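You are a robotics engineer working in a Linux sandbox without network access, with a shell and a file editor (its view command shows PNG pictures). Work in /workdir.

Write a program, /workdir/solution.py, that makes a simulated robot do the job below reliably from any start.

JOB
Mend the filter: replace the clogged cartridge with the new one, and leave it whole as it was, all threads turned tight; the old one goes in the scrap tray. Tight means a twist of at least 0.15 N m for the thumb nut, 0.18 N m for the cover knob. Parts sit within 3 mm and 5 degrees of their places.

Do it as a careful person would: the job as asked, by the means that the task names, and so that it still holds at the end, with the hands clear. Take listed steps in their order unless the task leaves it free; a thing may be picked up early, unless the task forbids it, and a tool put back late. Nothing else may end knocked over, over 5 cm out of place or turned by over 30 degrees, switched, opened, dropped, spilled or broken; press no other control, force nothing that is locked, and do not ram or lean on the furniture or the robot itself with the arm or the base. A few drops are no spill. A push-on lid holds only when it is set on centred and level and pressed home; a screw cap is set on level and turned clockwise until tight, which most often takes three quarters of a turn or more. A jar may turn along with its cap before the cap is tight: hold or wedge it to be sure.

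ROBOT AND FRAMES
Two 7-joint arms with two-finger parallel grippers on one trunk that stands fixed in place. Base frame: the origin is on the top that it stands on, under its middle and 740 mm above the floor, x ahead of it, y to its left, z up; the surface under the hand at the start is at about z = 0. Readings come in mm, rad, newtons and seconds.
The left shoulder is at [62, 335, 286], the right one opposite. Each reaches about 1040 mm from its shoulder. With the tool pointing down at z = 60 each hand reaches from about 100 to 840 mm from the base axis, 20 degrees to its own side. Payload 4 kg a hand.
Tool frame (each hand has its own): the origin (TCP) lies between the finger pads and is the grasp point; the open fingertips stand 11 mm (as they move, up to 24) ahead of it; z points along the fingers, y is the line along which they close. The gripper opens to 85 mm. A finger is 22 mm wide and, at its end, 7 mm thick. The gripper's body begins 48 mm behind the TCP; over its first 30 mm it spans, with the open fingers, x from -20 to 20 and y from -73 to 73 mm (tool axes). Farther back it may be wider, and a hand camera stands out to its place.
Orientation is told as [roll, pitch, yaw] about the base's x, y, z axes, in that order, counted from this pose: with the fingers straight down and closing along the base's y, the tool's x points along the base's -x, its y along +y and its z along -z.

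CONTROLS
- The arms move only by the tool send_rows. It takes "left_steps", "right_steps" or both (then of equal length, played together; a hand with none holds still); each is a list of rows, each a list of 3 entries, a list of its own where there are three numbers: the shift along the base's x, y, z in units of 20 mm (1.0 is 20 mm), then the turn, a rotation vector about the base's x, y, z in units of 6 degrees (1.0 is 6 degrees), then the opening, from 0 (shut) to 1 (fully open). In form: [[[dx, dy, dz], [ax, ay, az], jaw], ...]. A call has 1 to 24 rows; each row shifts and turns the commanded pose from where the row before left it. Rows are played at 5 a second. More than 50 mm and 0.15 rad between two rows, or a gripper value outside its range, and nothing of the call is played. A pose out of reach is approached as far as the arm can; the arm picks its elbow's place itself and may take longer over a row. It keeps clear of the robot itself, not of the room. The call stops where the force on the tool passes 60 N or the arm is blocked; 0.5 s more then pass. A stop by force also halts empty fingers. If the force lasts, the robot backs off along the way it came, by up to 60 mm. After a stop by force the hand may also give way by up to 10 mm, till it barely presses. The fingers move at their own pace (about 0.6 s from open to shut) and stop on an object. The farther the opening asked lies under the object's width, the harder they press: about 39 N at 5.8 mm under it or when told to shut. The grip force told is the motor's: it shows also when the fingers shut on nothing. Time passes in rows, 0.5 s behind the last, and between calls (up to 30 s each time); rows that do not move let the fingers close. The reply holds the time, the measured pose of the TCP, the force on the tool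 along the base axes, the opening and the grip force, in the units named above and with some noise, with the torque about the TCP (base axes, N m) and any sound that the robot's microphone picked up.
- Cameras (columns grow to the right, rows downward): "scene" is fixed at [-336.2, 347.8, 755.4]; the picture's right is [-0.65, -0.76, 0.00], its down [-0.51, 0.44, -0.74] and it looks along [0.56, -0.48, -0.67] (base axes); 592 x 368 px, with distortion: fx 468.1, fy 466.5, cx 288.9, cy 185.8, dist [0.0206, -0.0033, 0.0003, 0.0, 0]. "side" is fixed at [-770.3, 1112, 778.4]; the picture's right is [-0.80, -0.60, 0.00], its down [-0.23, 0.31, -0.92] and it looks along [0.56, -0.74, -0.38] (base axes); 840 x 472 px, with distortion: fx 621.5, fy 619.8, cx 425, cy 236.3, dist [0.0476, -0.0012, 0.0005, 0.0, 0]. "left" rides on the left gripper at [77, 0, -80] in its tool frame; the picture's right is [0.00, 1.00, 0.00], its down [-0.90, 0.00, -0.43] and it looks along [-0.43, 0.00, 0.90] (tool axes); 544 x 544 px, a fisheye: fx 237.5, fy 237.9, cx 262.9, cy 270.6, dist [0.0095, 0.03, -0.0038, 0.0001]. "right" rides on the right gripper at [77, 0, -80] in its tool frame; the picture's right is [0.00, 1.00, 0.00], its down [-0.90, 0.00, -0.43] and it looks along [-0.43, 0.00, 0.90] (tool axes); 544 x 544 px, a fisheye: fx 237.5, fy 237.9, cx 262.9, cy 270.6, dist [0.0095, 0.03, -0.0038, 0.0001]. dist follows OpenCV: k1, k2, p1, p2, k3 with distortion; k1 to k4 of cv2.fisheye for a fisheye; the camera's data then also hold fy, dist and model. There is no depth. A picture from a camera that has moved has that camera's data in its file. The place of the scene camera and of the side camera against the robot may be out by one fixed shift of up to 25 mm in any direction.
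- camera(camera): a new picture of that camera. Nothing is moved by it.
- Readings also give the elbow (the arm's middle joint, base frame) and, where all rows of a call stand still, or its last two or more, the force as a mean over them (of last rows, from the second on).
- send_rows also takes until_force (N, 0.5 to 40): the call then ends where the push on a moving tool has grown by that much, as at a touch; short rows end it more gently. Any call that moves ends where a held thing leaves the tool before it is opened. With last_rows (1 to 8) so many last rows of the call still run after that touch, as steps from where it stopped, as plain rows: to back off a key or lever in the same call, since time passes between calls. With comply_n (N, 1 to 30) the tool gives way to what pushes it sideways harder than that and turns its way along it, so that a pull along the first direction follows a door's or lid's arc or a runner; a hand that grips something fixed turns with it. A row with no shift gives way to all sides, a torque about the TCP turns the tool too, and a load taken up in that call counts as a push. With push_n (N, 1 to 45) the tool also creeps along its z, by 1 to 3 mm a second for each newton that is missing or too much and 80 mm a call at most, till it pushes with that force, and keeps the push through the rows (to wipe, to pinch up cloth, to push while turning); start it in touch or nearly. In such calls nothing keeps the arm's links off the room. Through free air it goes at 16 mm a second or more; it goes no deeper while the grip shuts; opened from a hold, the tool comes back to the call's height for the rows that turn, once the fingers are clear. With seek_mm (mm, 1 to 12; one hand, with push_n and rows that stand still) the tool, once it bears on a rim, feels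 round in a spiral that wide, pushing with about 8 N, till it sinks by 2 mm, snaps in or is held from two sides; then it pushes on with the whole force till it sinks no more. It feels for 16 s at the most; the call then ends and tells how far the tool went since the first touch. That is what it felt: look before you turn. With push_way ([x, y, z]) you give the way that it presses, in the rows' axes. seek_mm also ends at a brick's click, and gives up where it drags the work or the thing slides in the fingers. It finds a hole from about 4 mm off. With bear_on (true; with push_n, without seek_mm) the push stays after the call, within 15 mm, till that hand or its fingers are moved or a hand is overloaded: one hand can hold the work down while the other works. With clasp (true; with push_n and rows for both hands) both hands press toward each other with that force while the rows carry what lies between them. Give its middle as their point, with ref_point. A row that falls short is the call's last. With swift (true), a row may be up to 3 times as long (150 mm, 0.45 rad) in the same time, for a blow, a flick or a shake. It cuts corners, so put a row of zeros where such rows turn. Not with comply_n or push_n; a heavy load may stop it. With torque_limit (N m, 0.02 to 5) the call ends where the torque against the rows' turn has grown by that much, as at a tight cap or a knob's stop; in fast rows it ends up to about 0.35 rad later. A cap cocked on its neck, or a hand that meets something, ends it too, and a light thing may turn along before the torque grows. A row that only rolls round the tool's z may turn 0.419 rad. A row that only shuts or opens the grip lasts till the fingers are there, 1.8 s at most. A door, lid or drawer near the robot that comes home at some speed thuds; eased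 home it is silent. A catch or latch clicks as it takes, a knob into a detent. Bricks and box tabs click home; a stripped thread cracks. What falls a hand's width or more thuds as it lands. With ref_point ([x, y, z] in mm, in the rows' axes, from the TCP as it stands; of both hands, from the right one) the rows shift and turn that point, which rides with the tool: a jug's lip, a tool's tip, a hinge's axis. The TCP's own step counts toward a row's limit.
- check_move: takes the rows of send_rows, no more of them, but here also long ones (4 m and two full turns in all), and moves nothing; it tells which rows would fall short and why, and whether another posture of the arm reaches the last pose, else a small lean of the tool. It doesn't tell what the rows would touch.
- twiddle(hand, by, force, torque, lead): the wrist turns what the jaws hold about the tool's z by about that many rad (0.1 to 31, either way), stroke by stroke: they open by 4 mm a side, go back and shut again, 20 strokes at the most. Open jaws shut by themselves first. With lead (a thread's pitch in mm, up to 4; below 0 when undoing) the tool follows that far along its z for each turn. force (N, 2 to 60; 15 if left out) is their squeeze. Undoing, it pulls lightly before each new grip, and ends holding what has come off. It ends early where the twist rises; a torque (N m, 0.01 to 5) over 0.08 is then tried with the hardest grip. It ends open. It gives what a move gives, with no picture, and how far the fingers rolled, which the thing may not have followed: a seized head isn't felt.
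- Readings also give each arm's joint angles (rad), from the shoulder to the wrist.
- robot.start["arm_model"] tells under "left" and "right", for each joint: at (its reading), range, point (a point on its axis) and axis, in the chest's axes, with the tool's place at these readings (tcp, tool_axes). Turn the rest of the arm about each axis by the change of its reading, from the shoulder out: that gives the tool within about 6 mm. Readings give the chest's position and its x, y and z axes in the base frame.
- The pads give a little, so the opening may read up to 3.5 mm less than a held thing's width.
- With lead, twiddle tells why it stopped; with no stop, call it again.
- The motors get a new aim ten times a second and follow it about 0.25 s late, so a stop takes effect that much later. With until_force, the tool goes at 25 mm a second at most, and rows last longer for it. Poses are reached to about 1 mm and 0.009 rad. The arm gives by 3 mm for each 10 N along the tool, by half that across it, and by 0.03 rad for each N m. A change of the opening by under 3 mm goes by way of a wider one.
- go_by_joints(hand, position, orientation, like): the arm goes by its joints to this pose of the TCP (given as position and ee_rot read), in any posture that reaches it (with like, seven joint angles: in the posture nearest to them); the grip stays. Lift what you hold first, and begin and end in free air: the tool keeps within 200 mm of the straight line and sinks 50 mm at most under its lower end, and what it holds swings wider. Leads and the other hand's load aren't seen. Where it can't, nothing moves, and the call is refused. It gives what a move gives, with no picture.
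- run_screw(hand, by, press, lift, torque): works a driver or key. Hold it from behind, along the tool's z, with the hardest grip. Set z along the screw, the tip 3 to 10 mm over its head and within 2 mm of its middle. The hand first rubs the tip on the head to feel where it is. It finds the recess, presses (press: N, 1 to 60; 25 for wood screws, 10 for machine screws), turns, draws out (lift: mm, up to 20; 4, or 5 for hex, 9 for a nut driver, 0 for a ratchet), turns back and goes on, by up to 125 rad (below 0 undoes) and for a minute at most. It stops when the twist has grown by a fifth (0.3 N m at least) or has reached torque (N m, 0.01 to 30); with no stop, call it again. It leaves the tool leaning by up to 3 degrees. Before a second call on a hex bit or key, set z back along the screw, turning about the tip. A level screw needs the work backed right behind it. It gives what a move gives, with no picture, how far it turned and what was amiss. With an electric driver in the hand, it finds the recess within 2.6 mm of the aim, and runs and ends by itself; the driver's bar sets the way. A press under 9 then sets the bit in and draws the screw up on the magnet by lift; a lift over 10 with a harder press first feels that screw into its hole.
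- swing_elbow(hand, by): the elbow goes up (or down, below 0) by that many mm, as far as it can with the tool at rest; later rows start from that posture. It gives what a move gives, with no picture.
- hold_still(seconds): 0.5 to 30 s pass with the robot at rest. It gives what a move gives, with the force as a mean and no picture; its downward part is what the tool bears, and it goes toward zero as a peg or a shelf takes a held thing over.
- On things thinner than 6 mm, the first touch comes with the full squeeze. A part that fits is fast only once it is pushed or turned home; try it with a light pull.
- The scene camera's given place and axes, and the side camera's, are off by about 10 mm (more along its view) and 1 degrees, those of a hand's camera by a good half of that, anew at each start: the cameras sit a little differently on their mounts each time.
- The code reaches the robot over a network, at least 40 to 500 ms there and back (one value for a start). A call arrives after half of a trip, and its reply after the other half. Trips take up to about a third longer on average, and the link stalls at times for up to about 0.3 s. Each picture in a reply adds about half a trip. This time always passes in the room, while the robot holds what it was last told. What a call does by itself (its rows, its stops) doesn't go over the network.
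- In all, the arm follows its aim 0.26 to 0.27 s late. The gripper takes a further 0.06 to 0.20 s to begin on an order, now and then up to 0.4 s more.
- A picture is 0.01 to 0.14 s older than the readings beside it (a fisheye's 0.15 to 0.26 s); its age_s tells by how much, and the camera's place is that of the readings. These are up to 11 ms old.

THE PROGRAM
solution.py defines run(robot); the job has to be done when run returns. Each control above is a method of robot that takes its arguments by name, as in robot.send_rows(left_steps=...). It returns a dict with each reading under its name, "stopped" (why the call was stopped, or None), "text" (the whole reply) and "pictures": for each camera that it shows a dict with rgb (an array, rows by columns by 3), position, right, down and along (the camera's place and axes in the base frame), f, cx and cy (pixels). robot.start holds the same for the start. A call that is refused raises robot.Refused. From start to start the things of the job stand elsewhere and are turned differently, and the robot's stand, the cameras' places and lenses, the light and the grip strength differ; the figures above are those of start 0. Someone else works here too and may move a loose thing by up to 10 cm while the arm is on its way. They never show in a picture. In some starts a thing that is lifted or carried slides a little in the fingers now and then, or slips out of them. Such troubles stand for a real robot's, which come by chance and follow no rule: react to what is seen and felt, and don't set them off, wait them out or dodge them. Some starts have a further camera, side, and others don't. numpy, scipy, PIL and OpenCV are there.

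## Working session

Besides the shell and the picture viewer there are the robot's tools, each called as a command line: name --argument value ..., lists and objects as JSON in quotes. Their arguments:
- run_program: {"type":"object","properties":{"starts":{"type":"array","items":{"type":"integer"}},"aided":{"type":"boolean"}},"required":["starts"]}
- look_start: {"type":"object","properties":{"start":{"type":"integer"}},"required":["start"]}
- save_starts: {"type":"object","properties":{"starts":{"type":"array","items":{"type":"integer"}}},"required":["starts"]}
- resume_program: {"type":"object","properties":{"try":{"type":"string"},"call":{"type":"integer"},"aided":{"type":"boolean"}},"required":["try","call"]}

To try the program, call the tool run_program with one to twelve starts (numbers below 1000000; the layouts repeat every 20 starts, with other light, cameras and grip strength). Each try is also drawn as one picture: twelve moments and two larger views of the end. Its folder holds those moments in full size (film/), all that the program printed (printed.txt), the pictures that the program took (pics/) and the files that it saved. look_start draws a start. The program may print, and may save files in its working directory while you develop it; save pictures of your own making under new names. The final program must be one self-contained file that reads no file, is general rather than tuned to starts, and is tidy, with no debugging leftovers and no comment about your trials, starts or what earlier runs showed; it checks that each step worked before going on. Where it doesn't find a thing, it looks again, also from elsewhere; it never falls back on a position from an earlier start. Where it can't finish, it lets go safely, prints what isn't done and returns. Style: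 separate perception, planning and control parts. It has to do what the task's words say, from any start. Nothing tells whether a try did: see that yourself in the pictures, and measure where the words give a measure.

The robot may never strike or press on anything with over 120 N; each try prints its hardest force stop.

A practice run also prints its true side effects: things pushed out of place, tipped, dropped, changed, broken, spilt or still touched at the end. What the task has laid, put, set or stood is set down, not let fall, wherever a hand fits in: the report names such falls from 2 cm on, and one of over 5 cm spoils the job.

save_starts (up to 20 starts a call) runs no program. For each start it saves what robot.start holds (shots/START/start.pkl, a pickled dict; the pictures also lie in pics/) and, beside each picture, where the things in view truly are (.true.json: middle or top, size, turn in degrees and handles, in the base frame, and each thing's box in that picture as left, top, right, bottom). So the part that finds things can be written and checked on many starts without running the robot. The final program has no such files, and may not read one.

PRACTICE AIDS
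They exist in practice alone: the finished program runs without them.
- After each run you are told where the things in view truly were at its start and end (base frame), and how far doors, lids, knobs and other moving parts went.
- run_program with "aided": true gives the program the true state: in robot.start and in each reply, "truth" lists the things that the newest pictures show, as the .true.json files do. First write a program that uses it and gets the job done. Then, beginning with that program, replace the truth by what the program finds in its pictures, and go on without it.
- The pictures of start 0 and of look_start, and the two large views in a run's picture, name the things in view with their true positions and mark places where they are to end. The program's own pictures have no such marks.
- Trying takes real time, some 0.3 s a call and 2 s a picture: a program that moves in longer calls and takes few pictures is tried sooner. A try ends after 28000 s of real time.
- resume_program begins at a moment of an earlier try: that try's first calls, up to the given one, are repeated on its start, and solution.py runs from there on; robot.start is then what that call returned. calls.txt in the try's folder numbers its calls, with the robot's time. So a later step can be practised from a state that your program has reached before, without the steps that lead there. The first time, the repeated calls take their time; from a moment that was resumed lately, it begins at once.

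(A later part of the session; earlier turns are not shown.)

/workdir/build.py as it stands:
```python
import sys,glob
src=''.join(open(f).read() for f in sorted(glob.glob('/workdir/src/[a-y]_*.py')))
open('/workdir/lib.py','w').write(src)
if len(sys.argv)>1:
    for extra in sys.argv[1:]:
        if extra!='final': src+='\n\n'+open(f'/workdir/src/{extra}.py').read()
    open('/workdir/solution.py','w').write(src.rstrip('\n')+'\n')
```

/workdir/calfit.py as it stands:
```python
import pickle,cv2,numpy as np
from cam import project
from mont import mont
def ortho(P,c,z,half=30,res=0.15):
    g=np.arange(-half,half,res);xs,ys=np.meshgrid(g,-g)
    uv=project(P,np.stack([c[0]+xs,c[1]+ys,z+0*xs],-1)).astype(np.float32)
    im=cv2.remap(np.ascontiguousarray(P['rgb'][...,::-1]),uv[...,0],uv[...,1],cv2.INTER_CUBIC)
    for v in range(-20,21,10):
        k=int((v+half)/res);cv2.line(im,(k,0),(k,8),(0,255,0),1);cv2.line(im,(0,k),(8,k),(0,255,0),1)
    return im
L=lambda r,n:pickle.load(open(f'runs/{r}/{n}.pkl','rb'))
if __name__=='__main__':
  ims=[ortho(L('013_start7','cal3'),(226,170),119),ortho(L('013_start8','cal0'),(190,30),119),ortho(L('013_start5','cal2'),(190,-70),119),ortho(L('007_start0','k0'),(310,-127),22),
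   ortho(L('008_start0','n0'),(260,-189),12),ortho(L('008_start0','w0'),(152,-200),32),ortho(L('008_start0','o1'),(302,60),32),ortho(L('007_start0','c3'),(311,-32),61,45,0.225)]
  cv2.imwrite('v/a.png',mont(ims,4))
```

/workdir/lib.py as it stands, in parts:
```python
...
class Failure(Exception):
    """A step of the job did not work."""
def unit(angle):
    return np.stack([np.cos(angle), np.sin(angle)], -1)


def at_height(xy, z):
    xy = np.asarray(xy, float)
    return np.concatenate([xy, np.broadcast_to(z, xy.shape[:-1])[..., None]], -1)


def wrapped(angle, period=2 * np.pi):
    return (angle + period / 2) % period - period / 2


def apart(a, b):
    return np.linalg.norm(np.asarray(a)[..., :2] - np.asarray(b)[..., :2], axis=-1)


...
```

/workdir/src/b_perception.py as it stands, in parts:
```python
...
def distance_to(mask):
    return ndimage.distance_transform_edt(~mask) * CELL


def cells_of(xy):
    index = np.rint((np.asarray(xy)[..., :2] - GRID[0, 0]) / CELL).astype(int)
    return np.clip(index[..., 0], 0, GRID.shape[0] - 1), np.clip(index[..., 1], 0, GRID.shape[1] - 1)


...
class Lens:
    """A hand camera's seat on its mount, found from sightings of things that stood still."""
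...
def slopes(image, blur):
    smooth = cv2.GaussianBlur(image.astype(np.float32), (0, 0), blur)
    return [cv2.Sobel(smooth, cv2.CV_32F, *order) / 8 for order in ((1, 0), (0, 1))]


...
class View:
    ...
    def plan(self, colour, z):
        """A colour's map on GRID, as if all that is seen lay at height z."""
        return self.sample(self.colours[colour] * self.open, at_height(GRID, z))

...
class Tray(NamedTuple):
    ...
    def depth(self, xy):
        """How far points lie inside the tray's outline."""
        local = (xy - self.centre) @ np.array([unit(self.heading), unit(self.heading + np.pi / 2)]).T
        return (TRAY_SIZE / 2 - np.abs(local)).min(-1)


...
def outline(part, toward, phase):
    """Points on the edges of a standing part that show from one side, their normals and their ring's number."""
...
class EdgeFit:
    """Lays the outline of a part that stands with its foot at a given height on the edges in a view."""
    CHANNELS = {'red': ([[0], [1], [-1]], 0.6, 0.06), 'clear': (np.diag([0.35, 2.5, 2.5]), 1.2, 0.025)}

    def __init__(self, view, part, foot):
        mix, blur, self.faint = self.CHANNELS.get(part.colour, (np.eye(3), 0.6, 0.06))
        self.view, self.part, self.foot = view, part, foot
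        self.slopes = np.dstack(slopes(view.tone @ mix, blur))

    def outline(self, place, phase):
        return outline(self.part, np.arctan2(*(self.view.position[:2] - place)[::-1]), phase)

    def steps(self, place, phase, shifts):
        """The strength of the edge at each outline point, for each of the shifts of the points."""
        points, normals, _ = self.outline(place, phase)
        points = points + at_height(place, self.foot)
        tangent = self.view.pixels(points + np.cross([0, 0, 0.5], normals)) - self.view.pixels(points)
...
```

```bash
cd /workdir && python3 - <<'EOF'
s=open('src/b_perception.py').read()
a=s.index("    CHANNELS = {");b=s.index("    def outline(self, place")
s=s[:a]+'''
    def __init__(self, view, part, foot):
        self.view, self.part, self.foot = view, part, foot
        if part.colour == 'red':
            image, blur, self.faint = view.picture['rgb'] @ np.array([[1], [-1], [0]]) / 100, 0.8, 0.05
        elif part.colour == 'clear':
            image, blur, self.faint = view.tone * [0.35, 2.5, 2.5], 1.2, 0.025
        else:
            image, blur, self.faint = view.tone, 0.6, 0.06
        self.slopes = np.dstack(slopes(image, blur))

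'''+s[b:]
open('src/b_perception.py','w').write(s)
EOF
python3 build.py && python3 t5.py | head -31 | grep -A2 cal;  python3 t5.py | head -31 | tail -12
```

```text
cal [ 0.01 -0.72] [ 1.95 -1.34 -3.09  0.42  0.24  0.01]
[[ 0.1  -0.04 -0.01  0.04  0.02 -0.14]
 [ 0.12 -0.05 -0.03 -0.02 -0.03  0.09]]
--
cal [ 0.76 -0.85] [ 2.24 -2.35 -2.11  0.52  0.57  0.4 ]
[[ 0.04 -0.14  0.08 -0.03  0.08 -0.07]
 [-0.06 -0.14  0.13 -0.03 -0.01  0.01]]
--
cal [ 0.56 -0.51] [ 0.5  -2.45  7.23  0.1   0.32  0.04]
[[-0.11 -0.11  0.19  0.01 -0.04  0.06]
 [-0.1   0.08 -0.08  0.14 -0.03 -0.05]]
 [-0.06 -0.14  0.13 -0.03 -0.01  0.01]]
0.7361016273498535
[-2.02 -2.37] 0.3 0.82 1.00
[ 3.28 -2.92] -0.5 0.73 1.00
[ 5.05 -3.24] -0.1 0.68 1.00
[-2.33 -4.75] -0.0 0.70 1.00
[-3.68  2.46] -0.8 0.67 1.00
[-1.82  2.06] 0.1 0.77 1.00
cal [ 0.56 -0.51] [ 0.5  -2.45  7.23  0.1   0.32  0.04]
[[-0.11 -0.11  0.19  0.01 -0.04  0.06]
 [-0.1   0.08 -0.08  0.14 -0.03 -0.05]]
k0 cover knob [0.14 3.31] 21.2 0.80 1.00 [('0.76', 6), ('0.10', 321), ('0.01', 371)]
```

```bash
cd /workdir && ls runs/012_start0 runs/011_start0 | head -40; for r in 009 010 011 012; do echo == $r; cat runs/${r}_start0/printed.txt | grep -v TRUE | cut -c1-150 | head -42; done
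```

```text
runs/011_start0:
calls.txt
film
film.png
pics
printed.txt
solution.py

runs/012_start0:
calls.txt
film
film.png
pics
printed.txt
solution.py
== 009
above t=400 189.4 -70.8 115.5 | 0.005 -0.002 1.885 F 0.2 0.8 0.6 Tz -0.01 w 30.8 38.5  
off 3 t=402 192.7 -70 116.8 | -0.005 0 1.883 F -2.8 1.4 0.9 Tz -0.02 w 30.8 38.5  
 touch t=404 192.6 -69.9 110.8 | -0.005 0.002 1.885 F -1.2 0.6 0.7 Tz 0.02 w 30.8 38.9  stopped in row 9 (left hand): the force on the tool changed by
  still t=405 192.5 -69.9 110.8 | -0.005 0.002 1.885 F -0.46 0.17 0.45 Tz 0.03 w 30.8 38.4  
off 2 t=408 192.5 -70.8 116.1 | 0.004 0.005 1.885 F -0.3 1 -0.2 Tz 0.0 w 30.8 38.5  
 touch t=410 190 -70 109.7 | 0.004 0.005 1.883 F -1.3 1.6 1.9 Tz -0.01 w 30.8 38.9  stopped in row 8 (left hand): the force on the tool changed by as 
  still t=411 190 -70 109.7 | 0.004 0.004 1.883 F -3.94 1.33 0.86 Tz 0.0 w 30.8 38.3  
off 1.2 t=414 191.1 -70.6 115.4 | 0 -0.007 1.885 F 0.1 -0.3 -0.2 Tz 0.05 w 30.8 38.4  
 touch t=416 190.3 -70.1 109.8 | 0 -0.009 1.885 F 0 0.3 0.7 Tz -0.03 w 30.8 38.9  stopped in row 8 (left hand): the force on the tool changed by as mu
  still t=417 190.3 -70.1 109.8 | 0.002 -0.009 1.884 F -2.06 -0.36 0.44 Tz -0.01 w 30.8 38.3  
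wound t=423 190.7 -70.3 116.4 | -0.002 0.002 -2.307 F 0.3 0.4 -0.6 Tz 0.0 w 30.8 39.0  
 touch t=426 190.1 -69.8 110.2 | -0.002 0.002 -2.307 F 0.4 -0.2 0.3 Tz 0.03 w 30.8 38.9  stopped in row 9 (left hand): the force on the tool changed b
  still t=427 190.1 -69.8 110.2 | -0.002 0 -2.307 F -1.12 -1.57 0.03 Tz 0.0 w 30.8 38.8  
turn t=434 189.9 -69.7 109.2 | -0.005 -0.004 -0.218 F -1.9 -0.3 4.9 Tz 0.02 w 30.8 39.3  
pull t=436 189.9 -69.7 109.3 | -0.005 -0.004 -0.216 F -1.54 -2.9 -2.25 Tz -0.04 w 30.8 38.1  
turn t=451 189.8 -69.7 108.3 | -0.003 0.005 -0.215 F -4.1 0.5 2.8 Tz 0.0 w 30.6 39.1  
pull t=452 189.8 -69.7 108.3 | -0.003 0.007 -0.22 F -2.14 -1.95 -3.52 Tz 0.01 w 30.6 38.7  
turn t=464 189.6 -69.9 106.5 | -0.006 -0.002 -0.218 F -4.1 1.9 0.5 Tz 0.0 w 30.8 38.4  
turn t=474 189.8 -69.9 105.7 | -0.005 -0.002 -0.213 F -1.7 1 1.7 Tz -0.01 w 30.8 38.3  
turn t=484 188.6 -69.5 105 | -0.007 0.002 -0.218 F -4.2 1.4 -0.1 Tz 0.01 w 30.8 39.0  
turn t=494 189.1 -69.7 104.4 | -0.005 -0.004 -0.22 F -1.7 -1.4 -0.6 Tz 0.0 w 31.0 38.5  
turn t=504 190.5 -70.1 102.4 | -0.003 -0.002 -0.213 F -1.2 0.3 0.5 Tz 0.02 w 30.8 38.8  
turn t=514 189.4 -69.7 101.4 | -0.005 0 -0.218 F -4 0.8 -0.2 Tz 0.02 w 30.8 38.9  
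== 010
shut t=521 190 -70.2 100.8 | -0.004 0 -2.304 F 0.06 0.04 -0.04 Tz 0.03 w 30.9 39.1  
fast t=524 190 -69.6 100.2 | -0.007 0 0.976 F -0.4 -0.3 -0.7 Tz -0.01 w 30.9 38.9  
slow t=528 190.3 -69.9 99.9 | -0.005 0 -0.203 F 1.9 0.6 0.7 Tz -0.07 w 30.9 38.0  stopped in row 18 (left hand): the torque grew by the amount asked; 
   TXT ["left joints allow a turn about the tool's z of: [2.094, -5.934]", 'stopped in row 18 (left hand): the torque grew by the amount asked; the co
still t=529 190.2 -69.9 99.9 | -0.004 -0.002 -0.199 F 0.66 0.14 0.72 Tz 0.07 w 30.9 39.0  
['right_finger_force', 'right_joint angles', 'right_elbow', "left joints allow a turn about the tool's z of", 'chest position', 'chest axes', 'truth',
step t=530 190.2 -69.9 99.9 | -0.003 -0.002 -0.223 F -0.5 1 0 Tz 0.06 w 30.9 38.1  
step t=531 190.2 -69.9 99.9 | -0.003 -0.002 -0.253 F 0.3 0.4 0.4 Tz 0.01 w 30.9 38.4  
step t=532 190.2 -69.9 99.9 | -0.002 -0.001 -0.281 F 0 0.3 0.4 Tz 0.13 w 30.9 38.5  
step t=533 190.2 -69.9 99.9 | -0.002 -0.002 -0.314 F -0.3 -1.2 -0.8 Tz 0.21 w 30.9 38.6  
step t=534 190.2 -69.9 99.9 | -0.002 0 -0.344 F 0 1.4 1.8 Tz 0.25 w 30.9 38.6  
step t=535 190.2 -69.9 99.9 | -0.002 -0.002 -0.37 F -0.9 -1.3 -0.3 Tz 0.3 w 30.9 38.3  
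cover t=546 310.4 -30.8 58 | -0.002 0.002 1.89 F -0.07 -0.13 -0.01 Tz -0.06 w 52.6 31.3  
off 3.5 t=554 193.8 -69.4 112.1 | 0 -0.002 1.89 F 0 1 -0.5 Tz 0.01 w 52.6 31.2  
 touch t=556 192.3 -69.7 108.6 | -0.002 0.004 1.881 F 0.1 0.1 0.1 Tz 0.0 w 52.6 31.6  stopped in row 5 (left hand): the force on the tool changed by a
off 2.5 t=558 192.3 -69 111.1 | 0.002 -0.004 1.89 F 0.2 -0.3 -0.9 Tz 0.01 w 51.9 31.2  
 touch t=560 191.6 -69.3 108.3 | 0.002 -0.004 1.89 F -1.5 0.9 1.2 Tz 0.01 w 51.9 31.7  stopped in row 5 (left hand): the force on the tool changed by 
off 1.5 t=562 191.1 -70.2 112.2 | 0.001 -0.003 1.881 F 0.4 0.9 -0.5 Tz -0.05 w 51.9 31.6  
 touch t=564 190.1 -70.3 107.5 | 0.001 -0.003 1.881 F 0.1 0.3 -0.9 Tz 0.01 w 51.9 31.6  stopped in row 6 (left hand): the force on the tool changed by
off 0 t=566 189.2 -69.3 112.3 | -0.004 0.005 1.883 F -0.2 0 -0.9 Tz 0.01 w 51.9 32.0  
 touch t=569 189.1 -69.3 94 | -0.004 0.005 1.881 F 0.2 0.5 0.4 Tz -0.01 w 51.9 31.6  stopped in row 15 (left hand): the force on the tool changed by a
knob t=578 308.6 -125.9 29.6 | 0 -0.002 1.934 F -0.18 0.24 -0.03 Tz 0.0 w 34.1 38.9  
== 011
off 3 t=582 192.3 -69.3 143.5 | 0 0 1.885 F 0 0.5 -0.9 Tz 0.03 w 34.0 39.0  
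 touch t=584 193.9 -70.7 138 | 0 0 1.885 F -0.6 0.5 0.1 Tz 0.02 w 34.0 38.9  stopped in row 10 (left hand): the force on the tool changed
off 2 t=587 192.2 -69.5 143.3 | 0 0 1.885 F -0.6 0 -0.2 Tz -0.01 w 34.0 38.6  
 touch t=590 191 -68.9 136.5 | 0 -0.002 1.883 F 0 0.3 0.4 Tz 0.0 w 34.0 38.8  stopped in row 11 (left hand): the force on the tool changed
seek t=592 193.7 -66.8 141.5 | 0 0 1.885 F -0.2 0.3 0 Tz 0.0 w 34.0 38.8  
sought t=598 189.6 -68.1 132.4 | 0.003 0.003 1.883 F -0.24 0.3 6.61 Tz 0.02 w 34.0 38.9  stopped in row 3 (left hand): it sank and bears again, or is
   TXT ["left joints allow a turn about the tool's z of: [4.189, -3.84]", 'the left tool went since the first touch: [-4.2, -1.4, -5.0]', 'stopped in 
wound t=600 189.4 -70.6 133.5 | 0.009 0.003 -2.321 F 1.2 -2 1.2 Tz -0.44 w 34.0 39.0  
turn t=608 190.8 -70.3 132.9 | 0.002 -0.002 -0.213 F 3.1 -2.8 5.7 Tz 0.02 w 34.0 38.4  
pull t=609 190.9 -70.3 133 | 0.004 0.002 -0.215 F 2.83 -4.6 -0.91 Tz -0.03 w 34.0 38.6  
turn t=621 189.6 -69.9 132.5 | -0.005 -0.003 -0.22 F -3.5 -0.3 2.6 Tz 0.02 w 33.6 39.1  
turn t=631 189.8 -69.9 132.8 | -0.005 -0.007 -0.222 F -1 3.1 1.3 Tz -0.01 w 34.0 38.5  
turn t=640 190.4 -70 132.2 | 0 -0.005 -0.22 F -1.7 4.8 2.5 Tz 0.06 w 33.6 38.5  
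turn t=650 190.1 -69.9 131.8 | -0.002 -0.005 -0.214 F 0.9 -1.1 -0.6 Tz 0.06 w 34.0 38.0  
turn t=660 189.5 -69.9 131 | -0.002 0.002 -0.222 F -5.3 4.5 0 Tz -0.03 w 33.6 39.2  
turn t=670 189.6 -69.9 130.9 | 0 -0.002 -0.22 F -1.6 0.9 1.8 Tz -0.04 w 33.9 39.1  
turn t=680 189.3 -69.8 129.6 | -0.003 -0.002 -0.218 F -2.6 -0.6 1.5 Tz -0.02 w 33.9 38.7  
== 012
fast t=690 189 -70.2 128.6 | -0.007 0.002 0.475 F -2.6 -0.1 0 Tz 0.02 w 33.9 38.4  
slow t=692 189.1 -69.4 128.3 | -0.005 0.002 -0.415 F -0.7 -1 0.8 Tz -0.12 w 33.9 38.5  stopped in row 7 (left hand): the torque grew by the amount 
still t=694 189.1 -69.4 128.3 | -0.005 0.002 -0.412 F -0.55 -0.31 0.76 Tz 0.02 w 33.9 38.2  
step t=695 189.1 -69.4 128.3 | -0.005 0.002 -0.449 F -0.5 0.2 0.4 Tz 0.18 w 33.9 39.0  
[]
step t=696 189.2 -69.4 128.3 | -0.003 0.002 -0.487 F -0.2 1.6 2.9 Tz 0.16 w 33.9 39.0  
[]
step t=696 189.2 -69.3 128.3 | -0.004 0.002 -0.526 F -0.5 -1.5 -0.5 Tz 0.18 w 33.9 38.3  
[]
step t=697 189.2 -69.3 128.3 | -0.004 0.004 -0.564 F 1.1 0.7 0.5 Tz 0.21 w 33.9 38.2  
[]
step t=698 189.2 -69.3 128.3 | -0.004 0.002 -0.607 F -0.7 0.5 0 Tz 0.16 w 33.9 38.4  
[]
step t=699 189.3 -69.3 128.3 | -0.002 0.002 -0.644 F 0.2 -0.3 -0.7 Tz 0.26 w 33.9 38.2  
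[]
step t=700 189.4 -69.3 128.3 | -0.005 0.004 -0.687 F -0.6 0.1 -0.5 Tz 0.25 w 33.9 37.5  
[]
step t=701 189.4 -69.2 128.3 | -0.003 0.004 -0.726 F -0.1 -0.5 0.4 Tz 0.16 w 33.4 36.6  
[]
step t=702 189.4 -69.2 128.3 | -0.003 0.003 -0.766 F 0.1 -0.3 0 Tz 0.11 w 32.8 35.3  
[]
step t=702 189.5 -69.3 128.4 | -0.003 0.003 -0.811 F 1.1 -1.2 0.6 Tz 0.05 w 32.6 34.0  
[]
step t=703 189.5 -69.3 128.4 | -0.001 0.003 -0.846 F 0.6 1.5 0.7 Tz -0.04 w 31.8 32.6  
[]
step t=705 189.5 -69.1 128.3 | -0.004 -0.002 -0.893 F 2.4 -2 2.1 Tz -0.13 w 31.7 38.5  
[]
step t=706 189.3 -68.9 128.3 | -0.004 0.005 -0.934 F 1.8 0.2 0.2 Tz -0.11 w 31.0 35.9  
[]
step t=706 189.4 -68.9 128.4 | -0.002 0.006 -0.977 F 1 0.7 0.3 Tz -0.11 w 30.5 33.0  
[]
```

```bash
cd /workdir && for r in 009 010; do echo == $r; sed -n '/^def run/,$p' runs/${r}_start0/solution.py | cut -c1-220 | head -32; done; grep -h "stopped in" -r runs/*/printed.txt | sed 's/.*stopped in/stopped in/' | sed 's/row [0-9]*/row N/' | sort | uniq -c | sort -rn | head -5 | cut -c1-300
```

```text
== 009
def run(robot):
    np.set_printoptions(precision=3,suppress=True,linewidth=150)
    A=Arm(robot,'left');A.jaw=0
    y=np.radians(108)
    def rel(d,step=2,**k):
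        n=int(np.ceil(np.linalg.norm(d)/step))
        A.rows([[[x/n/20 for x in d],Z3,A.jaw]]*n,**k)
    def sh(t):
        if A.r['stopped']:A.r['stopped']=A.r['stopped'][:70]
        A.show(t)
    go(A,[190,-70,116],y,step=5);sh('above')
    for off in (3,2,1.2):
        go(A,[190+off,-70,116],y);sh('off %g'%off);rel([0,0,-12],1,until_force=4);sh(' touch');still(A);sh('  still');tr(A,'thumb nut')
        rel([0,0,7],4)
    go(A,[190,-70,116],y);A.rows(rollrows(-2.09,Z3,0));A.rows(level(A,[190,-70,116],0)+[[Z3,Z3,0]]);sh('wound')
    rel([0,0,-12],1,until_force=4);sh(' touch');still(A);sh('  still');tr(A,'thumb nut')
    S=4.19
    for i in range(14):
        A.rows([[Z3,Z3,0]]+rollrows(S,[0,0,-1],0),**(dict(push_n=4) if i<2 else dict(torque_limit=0.15)));sh('turn');tr(A,'thumb nut')
        if A.r['stopped']:break
        if i<2:
            z=A.p[2];nudge(A,[0,0,3],3);sh('pull');nudge(A,[0,0,-3],0)
            if abs(A.p[2]-z)>1.5:print('not engaged')
        z=A.p[2]
        A.rows([[Z3,Z3,0.5]]+rollrows(-S,Z3,0.5));A.rows(level(A,[190,-70,z],0.5))
        if i==7:break
== 010
def run(robot):
    np.set_printoptions(precision=3,suppress=True,linewidth=150)
    A=Arm(robot,'left');A.jaw=0
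    y=np.radians(108)
    def rel(d,step=2,**k):
        n=int(np.ceil(np.linalg.norm(d)/step))
        A.rows([[[x/n/20 for x in d],Z3,A.jaw]]*n,**k)
    def sh(t):
        if A.r['stopped']:A.r['stopped']=A.r['stopped'][:110]
        A.show(t)
    def turn(a,rate,dz=0,**k):
        n=int(np.ceil(abs(a)/rate));A.rows([[[0,0,dz/n/20],[0,0,-a/n/np.radians(6)],A.jaw]]*n,**k)
    grip(A,0);sh('shut')
    turn(3.0,0.3,-0.7,torque_limit=0.1);sh('fast')
    turn(1.6,0.07,-0.4,torque_limit=0.1);sh('slow');extra(A.r);still(A);sh('still');print(list(A.r)[-8:]);tr(A,'thumb nut')
    for i in range(6):
        turn(0.03,0.03);sh('step')
        if abs(A.r['left_torque'][2])>0.35:break
    tr(A,'thumb nut')
    grip(A,0.55);go(A,A.p+[0,0,60],yaw_of(A));go(A,[190,-70,160],y)
    go(A,[311,-31,160],y,jaw=0.85);go(A,[311,-31,57],y);grip(A,0.5);sh('cover');go(A,[311,-31,175],y);tr(A,'filter cover');go(A,[190,-70,175],y);go(A,[190,-70,112],y,step=10,until_force=5)
    for off in (3.5,2.5,1.5,0):
        go(A,[190+off,-70,112],y);sh('off %g'%off);rel([0,0,-22],1.5,until_force=4);sh(' touch');tr(A,'filter cover')
        if A.p[2]<95:break
        rel([0,0,112-A.p[2]],4)
    grip(A,0.85);go(A,[190,-70,160],y);tr(A,'filter cover')
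    go(A,[310,-127,160],y,jaw=0.6);go(A,[310,-127,29],np.radians(111));grip(A,0);sh('knob');go(A,[310,-127,145],y);go(A,[190,-70,145],y);tr(A,'cover knob')
      5 stopped in row N (left hand): the force on the tool changed by as much as was asked; the commanded pose now lies on the row's line, as far along as the tool got
      4 stopped in row N (left hand): the force on the tool changed by as much
      3 stopped in row N (left hand): the force on the tool changed by as much as was asked; the commanded pose now li
      2 stopped in row N (left hand): the force on the tool changed
      1 stopped in row N (left hand): the torque grew by the amount asked; the commanded pose is now the measured one']
```

```bash
cd /workdir && cat > src/c_planning.py <<'EOF'

# ======================================================================================================
# Planning
# ======================================================================================================
# A pose is [x, y, z, heading, tilt]. The heading is the way from the fingers to the hand's camera. The
# arm is most at ease when that is its bearing, the way from its own foot to the hand; the twist is the
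# difference. A tilt below 0 points the fingers away from the camera's side.

FINGERTIP = 24.0
TOWER = KNOB.seat + KNOB.height + 4
POST = np.zeros(2)


def pose_at(place, z, heading, tilt=0.0):
    return np.array([place[0], place[1], z, heading, tilt], float)


def axes_of(pose):
    return Rotation.from_euler('ZXY', [pose[3], np.pi, pose[4]])


def raised(pose, by):
    return pose + [0, 0, by, 0, 0]


def at_least(pose, z):
    return raised(pose, max(0.0, z - pose[2]))


def backed_off(pose, by):
    return pose - np.r_[axes_of(pose).apply([0, 0, by]), 0, 0]


def bearing(base, place):
    return np.arctan2(place[1] - base[1], place[0] - base[0])


def grip_offset(part, tilt):
    """From the middle of a standing part's foot to the TCP: along the heading, and up."""
    lowest = FINGERTIP * np.cos(tilt) + 11 * abs(np.sin(tilt))
    return -10 * np.sin(tilt), max(part.grip, lowest + 1.5)


def grip_pose(part, place, foot, heading, tilt=0.0):
    ahead, up = grip_offset(part, tilt)
    return pose_at(place + ahead * unit(heading), foot + up, heading, tilt)


def opening_for(part):
    return min(85.0, part.width + 24)


def on_flats(heading, part, phase):
    """The nearest heading at which the jaws meet two flats of a lobed part."""
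    return heading + wrapped(phase - heading, 2 * np.pi / part.lobes) if part.lobes else heading


def sweep(start, goal, base, step, turn):
    """Poses from start to goal, on a spiral about the arm's foot."""
    angles, radii = (np.array([measure(base, start), measure(base, goal)]) for measure in (bearing, apart))
    length = np.linalg.norm([radii.max() * np.ptp(angles), np.ptp(radii), goal[2] - start[2]])
    count = int(np.ceil(max(length / step, np.linalg.norm((goal - start)[3:]) / turn, 1e-6)))
    share = np.arange(1, count + 1) / count
    poses = start + share[:, None] * (goal - start)
    poses[:, :2] = base + np.interp(share, [0, 1], radii)[:, None] * unit(np.interp(share, [0, 1], angles))
    return poses


def routes(start, goal, base):
    """Ways from start to goal, each a list of corners, the lowest first."""
    floor = min(start[2], goal[2])
    for level in [floor] + [z for z in (120, 165, 210, 260, 320) if z > floor + 10]:
        yield [at_least(start, level), at_least(goal, level), goal]
    drawn_in = [pose_at(base + np.clip(apart(base, end), 260, 380) * unit(bearing(base, end)), max(end[2], 380),
                        bearing(base, end), end[4]) for end in (start, goal)]
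    yield [at_least(start, 230), *drawn_in, at_least(goal, 230), goal]


def hand_points(pose, opening, carried):
    """Points on the hand, and on the foot of what it carries."""
    half = opening / 2
    boxes = [((-11, 11), (half, half + 8), (FINGERTIP, 0)), ((-12, 12), (half + 20,), (-10,)),
             ((-20, 20), (0, half, half + 30), (-35,)), ((70, 86, 102), (0, 18), (-75, -115)),
             ((-60, -40), (0, 25), (-75, -120)), ((50, 85), (0, 22, 45), (-135, -170))]
    points = [(x, side * y, z) for xs, ys, zs in boxes for x in xs for y in ys for z in zs for side in (-1, 1)]
    round_it = unit(np.arange(12) * np.pi / 6)
    points = np.concatenate([points, *(at_height(46 * round_it, z) for z in (-85, -170, -250, -330))])
    points = pose[:3] + axes_of(pose).apply(points)
    if carried:
        ahead, up = grip_offset(carried, pose[4])
        foot = pose[:2] - ahead * unit(pose[3]) + np.r_[carried.radius * round_it, np.zeros((1, 2))]
        points = np.concatenate([points, at_height(foot, pose[2] - up)])
    return points


class Bench:
    """What is known to stand on the bench, and where it was seen to be bare."""

    def __init__(self, bases):
        self.bases = bases
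        self.bare = np.zeros(GRID.shape[:2], bool)
        self.stud = None
        self.tray = None
        self.standing = {}

    def add(self, view):
        self.bare |= (view.plan('bench', 0) > 0.9) & (apart(GRID, view.position) < 1.8 * view.position[2] + 100)

    def sample_points(self):
        """Points that mostly lie on bare bench."""
        ahead = (GRID[..., 0] > 60) & (GRID[..., 0] < 400) & (np.abs(GRID[..., 1]) < 350)
        return GRID[self.bare | ahead][::7]

    def known_heights(self, without=None):
        discs = [(POST, 55, 160)] + [(base, 46, 330) for base in self.bases]
        discs += [(place, part.radius + 2, part.height) for part, place in self.standing.items() if part != without]
        if self.stud is not None:
            discs += [(self.stud, BLOCK_RADIUS, BLOCK_HEIGHT), (self.stud, COVER.radius, TOWER)]
        heights = np.max([np.where(apart(GRID, place) <= radius, z, 0) for place, radius, z in discs], 0)
        if self.tray:
            heights = np.maximum(heights, np.where(np.abs(self.tray.depth(GRID) - 2) <= 3, TRAY_HEIGHT, 0))
        return heights.astype(np.float32)

    def strange(self):
        """The cells ahead of the robot that hold something unknown, such as the leaflet or the wall."""
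        known = self.known_heights() > 0
        if self.tray:
            known |= self.tray.depth(GRID) > -6
        unknown = ~self.bare & (distance_to(known) > 6) & (GRID[..., 0] > 110)
        return distance_to(distance_to(~unknown) > 18) <= 20

    def heights(self, margin, wary, without=None):
        """A height map. Unknown things are taken as tall right from their edge, or else as sloping up."""
        strange = self.strange()
        unknown = np.where(strange, 275 if wary else np.minimum(275, 70 + 2.2 * distance_to(~strange)), 0)
        size = 2 * int(round(margin / CELL)) + 1
        return cv2.dilate(np.maximum(self.known_heights(without), unknown).astype(np.float32),
                          cv2.getStructuringElement(cv2.MORPH_ELLIPSE, (size, size)))

    def free_spots(self, part, reach):
        """Bare spots for a part, the best first; reach is a list of (arm's foot, least and most distance)."""
        room = distance_to(~self.bare | (self.known_heights(part) > 0))
        cost = apart(GRID, self.stud) - 2.5 * np.minimum(room, 75)
        cost += 2 * np.maximum(0, 200 - apart(GRID, POST)) + 2 * np.maximum(0, 110 - distance_to(self.strange()))
        for other, place in self.standing.items():
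            if other != part:
                cost += 2 * np.maximum(0, (140 if other == NEW else 100) - apart(GRID, place))
        for base, near, far in reach:
            radius = apart(GRID, base)
            cost += 8 * (np.maximum(0, near - radius) + np.maximum(0, radius - far))
        cost[room < part.radius + 22] = np.inf
        for _ in range(8):
            best = np.unravel_index(np.argmin(cost), cost.shape)
            if np.isfinite(cost[best]):
                yield GRID[best]
                cost[apart(GRID, GRID[best]) < 40] = np.inf


def is_clear(heights, poses, opening, carried=None, gap=3.0):
    points = np.concatenate([hand_points(pose, opening, carried) for pose in poses])
    below = heights[cells_of(points)]
    return bool(np.all((points[:, 2] > below + gap) | ((below == 0) & (points[:, 2] > -1))))


def in_reach(base, pose):
    """A first sieve: the wrist must lie neither too near the shoulder nor too far from it."""
    return 250 < np.linalg.norm(backed_off(pose, 310)[:3] - np.r_[base, 286]) < 730


def grip_options(bench, base, part, place, foot, tilts, phase=0.0, lift=70):
    """Pairs of poses (over it, at it) to take or leave a part at a place, the roomiest first."""
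    offered = set()
    ladder = [bench.heights(margin, wary, part) for margin, wary in ((20, True), (12, False), (4, False))]
    for tilt in tilts:
        for heights in ladder:
            for twist in (0, 0.5, -0.5, 1.0, -1.0, 1.55, -1.55, 2.1, -2.1):
                heading = on_flats(bearing(base, place) + twist, part, phase)
                pose = grip_pose(part, place, foot, heading, tilt)
                over, key = backed_off(pose, lift), (tilt, round(heading, 2))
                if key in offered or not (in_reach(base, pose) and in_reach(base, over)):
                    continue
                if is_clear(heights, np.linspace(over, pose, 4), opening_for(part)):
                    offered.add(key)
                    yield over, pose


def vantages(base, place, z, twists=(0, 0.8, -0.8)):
    """Poses at about height z from which the hand's camera sees a place well."""
    way, distance = bearing(base, place), apart(base, place)
    for radius in dict.fromkeys([np.clip(distance, 270, 660), np.clip(distance, 320, 560)]):
        for twist in twists:
            yield pose_at(base + radius * unit(way), z, way + twist)
    yield pose_at(base + np.clip(distance, 260, 480) * unit(way), max(z, 240), way + twists[0])


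def stroke_options(base, stud, part, phase):
    """Pairs of headings (low, high) to turn a part between, a whole number of flats apart."""
    for span in (4 * np.pi / 3, np.pi, 2 * np.pi / 3):
        for shift in (0, 0.5, -0.5, 1.0, -1.0):
            low = bearing(base, stud) + shift - span / 2
            low = low if phase is None else on_flats(low, part, phase)
            yield low, low + span

EOF
cat > src/d_control.py <<'EOF'

# ======================================================================================================
# Control
# ======================================================================================================

FULL_OPENING = 85.0
POSE_ZERO = Rotation.from_euler('y', np.pi)


class Slipped(Failure):
    """The part that a hand held has left it."""

    def __init__(self, hand, part):
        super().__init__(f'the {part.name} slipped out of the fingers')
        self.hand, self.part = hand, part


class Hand:
    """One arm. It keeps track of the pose that it was last sent to, since rows count from there."""

    def __init__(self, robot, side):
        self.robot, self.side, self.reply = robot, side, robot.start
        self.outward = 1 if side == 'left' else -1
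        self.base = (np.array(robot.start['chest position']) + robot.start['arm_model'][side]['point'][0])[:2]
        self.lens = Lens()
        self.opening = min(FULL_OPENING, self.read('width'))
        self.held = None
        self.pose = pose_at(self.base, 0, bearing(self.base, self.read('position')))
        self.take_measured()

    def read(self, name):
        return np.array(self.reply[f'{self.side}_{name}'], float)

    def measured(self):
        axes = Rotation.from_euler('xyz', self.read('ee_rot')) * POSE_ZERO
        across, along = axes.apply([[0, 1, 0], [0, 0, 1]])
        heading = self.pose[3] + wrapped(np.arctan2(across[0], -across[1]) - self.pose[3])
        return np.r_[self.read('position'), heading, np.arctan2(along[:2] @ unit(heading), -along[2])], axes

    def take_measured(self):
        self.pose, self.axes = self.measured()

    def rows_through(self, poses):
        rows, position, axes = [], self.pose[:3], self.axes
        for pose in poses:
            turn = (axes_of(pose) * axes.inv()).as_rotvec()
            rows.append([((pose[:3] - position) / 20).tolist(), (turn / np.radians(6)).tolist(),
                         float(self.opening / FULL_OPENING)])
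            position, axes = pose[:3], axes_of(pose)
        return rows

    def can_pass(self, corners):
        """Whether the arm can follow these corners without meeting a joint's end or the robot itself."""
        for coarseness in (1, 1.5, 2.5, 4):
            poses = np.concatenate([sweep(a, b, self.base, 90 * coarseness, 0.55 * coarseness)
                                    for a, b in zip([self.pose, *corners], corners)])
            if len(poses) <= 24:
                break
        try:
            reply = self.robot.check_move(**{f'{self.side}_steps': self.rows_through(poses)})
        except self.robot.Refused:
            return False
        return 'fall short' not in reply['text']

    def play(self, poses, **options):
        """Sends the arm through the poses, a row each. Returns why it stopped early, or None."""
        for first in range(0, len(poses), 24):
            batch = poses[first:first + 24]
            self.reply = self.robot.send_rows(**{f'{self.side}_steps': self.rows_through(batch)}, **options)
            self.pose, self.axes = np.array(batch[-1]), axes_of(batch[-1])
            stopped = self.reply['stopped']
            if not stopped and 'out of reach' in self.reply['text']:
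                stopped = 'out of reach'
            if stopped or 'push_n' in options:
                self.take_measured()
            if self.held and self.read('width') < self.held.width - 6:
                part, self.held = self.held, None
                raise Slipped(self, part)
            if stopped:
                return stopped
        return None

    def move(self, goal, pause=0):
        """A move through free air, which has to arrive."""
        poses = sweep(self.pose, goal, self.base, 30 if self.held else 45, 0.14)
        stopped = self.play([*poses, *[goal] * pause])
        if stopped or np.linalg.norm(self.read('position') - goal[:3]) > 8:
            self.take_measured()
            raise Failure(f'the {self.side} hand did not get where it was sent ({stopped})')

    def true_up(self):
        """Takes out what the measured pose is off from the wanted one."""
        wanted = self.pose
        error = self.measured()[0] - wanted
        if np.linalg.norm(error[:3]) > 0.8 or np.linalg.norm(error[3:]) > 0.012:
            self.take_measured()
            self.play([wanted] * 2)

    def feel(self, goal, force=4.0):
        """Moves slowly in a line until something is touched. Returns whether it was."""
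        count = int(np.ceil(np.linalg.norm((goal - self.pose)[:3]) / 4 + np.linalg.norm((goal - self.pose)[3:]) / 0.1))
        return bool(self.play(np.linspace(self.pose, goal, count + 2)[1:], until_force=force))

    def seek(self):
        """Feels round for the hole while the held part bears on the stud."""
        self.play([self.pose] * 3, push_n=8, seek_mm=4)

    def roll(self, heading, pace=0.39, rise=0.0, **options):
        """Turns about the upright tool's axis. Returns why it stopped early, or None."""
        goal = pose_at(self.pose, self.pose[2] + rise, heading, self.pose[4])
        count = int(np.ceil(abs(heading - self.pose[3]) / pace))
        return self.play([self.pose, *np.linspace(self.pose, goal, count + 1)[1:]], **options)

    def set_jaws(self, opening):
        self.opening = float(np.clip(opening, 0, FULL_OPENING))
        self.axes = axes_of(self.pose) if self.held is None and self.is_level() else self.axes
        self.reply = self.robot.send_rows(**{f'{self.side}_steps': [[[0, 0, 0], [0, 0, 0], self.opening / FULL_OPENING]]})

    def grip(self, part):
        """Shuts the jaws on a part. Returns whether something of its width is between them."""
        self.set_jaws(part.width - part.squeeze)
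        self.held = part if -4 < self.read('width') - part.width < 6 else None
        return self.held is not None

    def release(self, opening):
        self.held = None
        self.set_jaws(opening)

    def pull(self, by):
        """Draws upward by a little and returns the force with which the hand is held back."""
        self.play([raised(self.pose, by)] * 4)
        return -self.read('mean force')[2]

    def twisting(self, readings):
        """The mean clockwise torque that the hand puts on what it holds."""
        torques = [self.read('torque')[2]]
        for _ in range(readings - 1):
            self.reply = self.robot.hold_still(seconds=0.5)
            torques.append(self.read('torque')[2])
        return float(np.mean(torques))

    def reposture(self, goal):
        """Goes by the joints to an untwisted pose, with the elbow straight over the line to the foot."""
        spin = self.robot.start['arm_model'][self.side]['axis'][0][2]
        like = [spin * bearing(self.base, goal), -0.15, 0.0, 1.7, 0.0, 1.6, 0.0]
        self.reply = self.robot.go_by_joints(
            hand=self.side, position=goal[:3].tolist(), like=[float(angle) for angle in like],
            orientation=(axes_of(goal) * POSE_ZERO.inv()).as_euler('xyz').tolist())
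        self.pose = goal
        self.take_measured()
        if np.linalg.norm(self.pose[:3] - goal[:3]) > 10:
            raise Failure(f'the {self.side} arm did not get into its working posture')

    def picture(self):
        return self.robot.camera(camera=self.side)['pictures'][self.side]

EOF
python3 - <<'EOF'
s=open('/workdir/src/d_control.py').read()
s=s.replace("        self.axes = axes_of(self.pose) if self.held is None and self.is_level() else self.axes\n","")
s=s.replace("""        self.reply = self.robot.send_rows(**{f'{self.side}_steps': [[[0, 0, 0], [0, 0, 0], self.opening / FULL_OPENING]]})
""","""        row = [[0, 0, 0], [0, 0, 0], self.opening / FULL_OPENING]
        self.reply = self.robot.send_rows(**{f'{self.side}_steps': [row]})
""")
open('/workdir/src/d_control.py','w').write(s)
EOF
```

```text
(no output)
```

```bash
cd /workdir && ls && cat build.py && cat src/a_head.py
```

```text
base.py
build.py
calfit.py
cam.py
crop.py
data.py
lib.py
mont.py
pics
runs
shots
solution.py
src
start0
summ.py
t1.py
t2.py
t3.py
t4.py
t5.py
t6.py
v
import sys,glob
src=''.join(open(f).read() for f in sorted(glob.glob('/workdir/src/[a-y]_*.py')))
open('/workdir/lib.py','w').write(src)
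if len(sys.argv)>1:
    for extra in sys.argv[1:]:
        if extra!='final': src+='\n\n'+open(f'/workdir/src/{extra}.py').read()
    open('/workdir/solution.py','w').write(src.rstrip('\n')+'\n')
"""Mend the vacuum filter: take it apart, swap the cartridge, scrap the old one and build it up tight.

Lengths are in mm, angles in rad, forces in N, and places in the base frame, with the bench at z = 0.
The file has four parts: perception, planning, control, and the job that ties them together.
"""
from typing import NamedTuple

import cv2
import numpy as np
from scipy import ndimage
from scipy.optimize import least_squares
from scipy.spatial.transform import Rotation


class Part(NamedTuple):
    """A part of the filter: a body of revolution with a bore for the stud."""
    name: str
    colour: str
    radius: float
    height: float
    bore: float         # radius of the ring that shows in the middle of its top
    width: float        # what the jaws read when they hold it
    grip: float         # height of the TCP over its foot when it is held
    seat: float         # height of its foot in the whole filter
    squeeze: float      # how far under its width the jaws are sent
    pitch: float = 0.0
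    twist: float = 0.0  # N m that it is tightened with
    lobes: int = 0


KNOB = Part('cover knob', 'red', 15.3, 22, 5.2, 29.4, 28, 97, 29, pitch=1.0, twist=0.33, lobes=6)
COVER = Part('cover', 'clear', 26, 61, 3.5, 51, 56, 36, 9)
NUT = Part('thumb nut', 'yellow', 16, 12, 5, 31.5, 25.5, 74, 31, pitch=1.5, twist=0.30)
OLD = Part('clogged cartridge', 'brown', 17, 32, 6.5, 33.5, 36, 42, 16)
NEW = Part('new cartridge', 'white', 17, 32, 6.5, 33.5, 36, 42, 16)

STUD_TIP = 109.0
BLOCK_RADIUS, BLOCK_HEIGHT = 72.0, 42.0
TRAY_SIZE, TRAY_HEIGHT, TRAY_FLOOR = np.array([130.0, 100.0]), 35.0, 4.0


class Failure(Exception):
    """A step of the job did not work."""


def unit(angle):
    return np.stack([np.cos(angle), np.sin(angle)], -1)


def at_height(xy, z):
    xy = np.asarray(xy, float)
    return np.concatenate([xy, np.broadcast_to(z, xy.shape[:-1])[..., None]], -1)


def wrapped(angle, period=2 * np.pi):
    return (angle + period / 2) % period - period / 2


def apart(a, b):
    return np.linalg.norm(np.asarray(a)[..., :2] - np.asarray(b)[..., :2], axis=-1)
```

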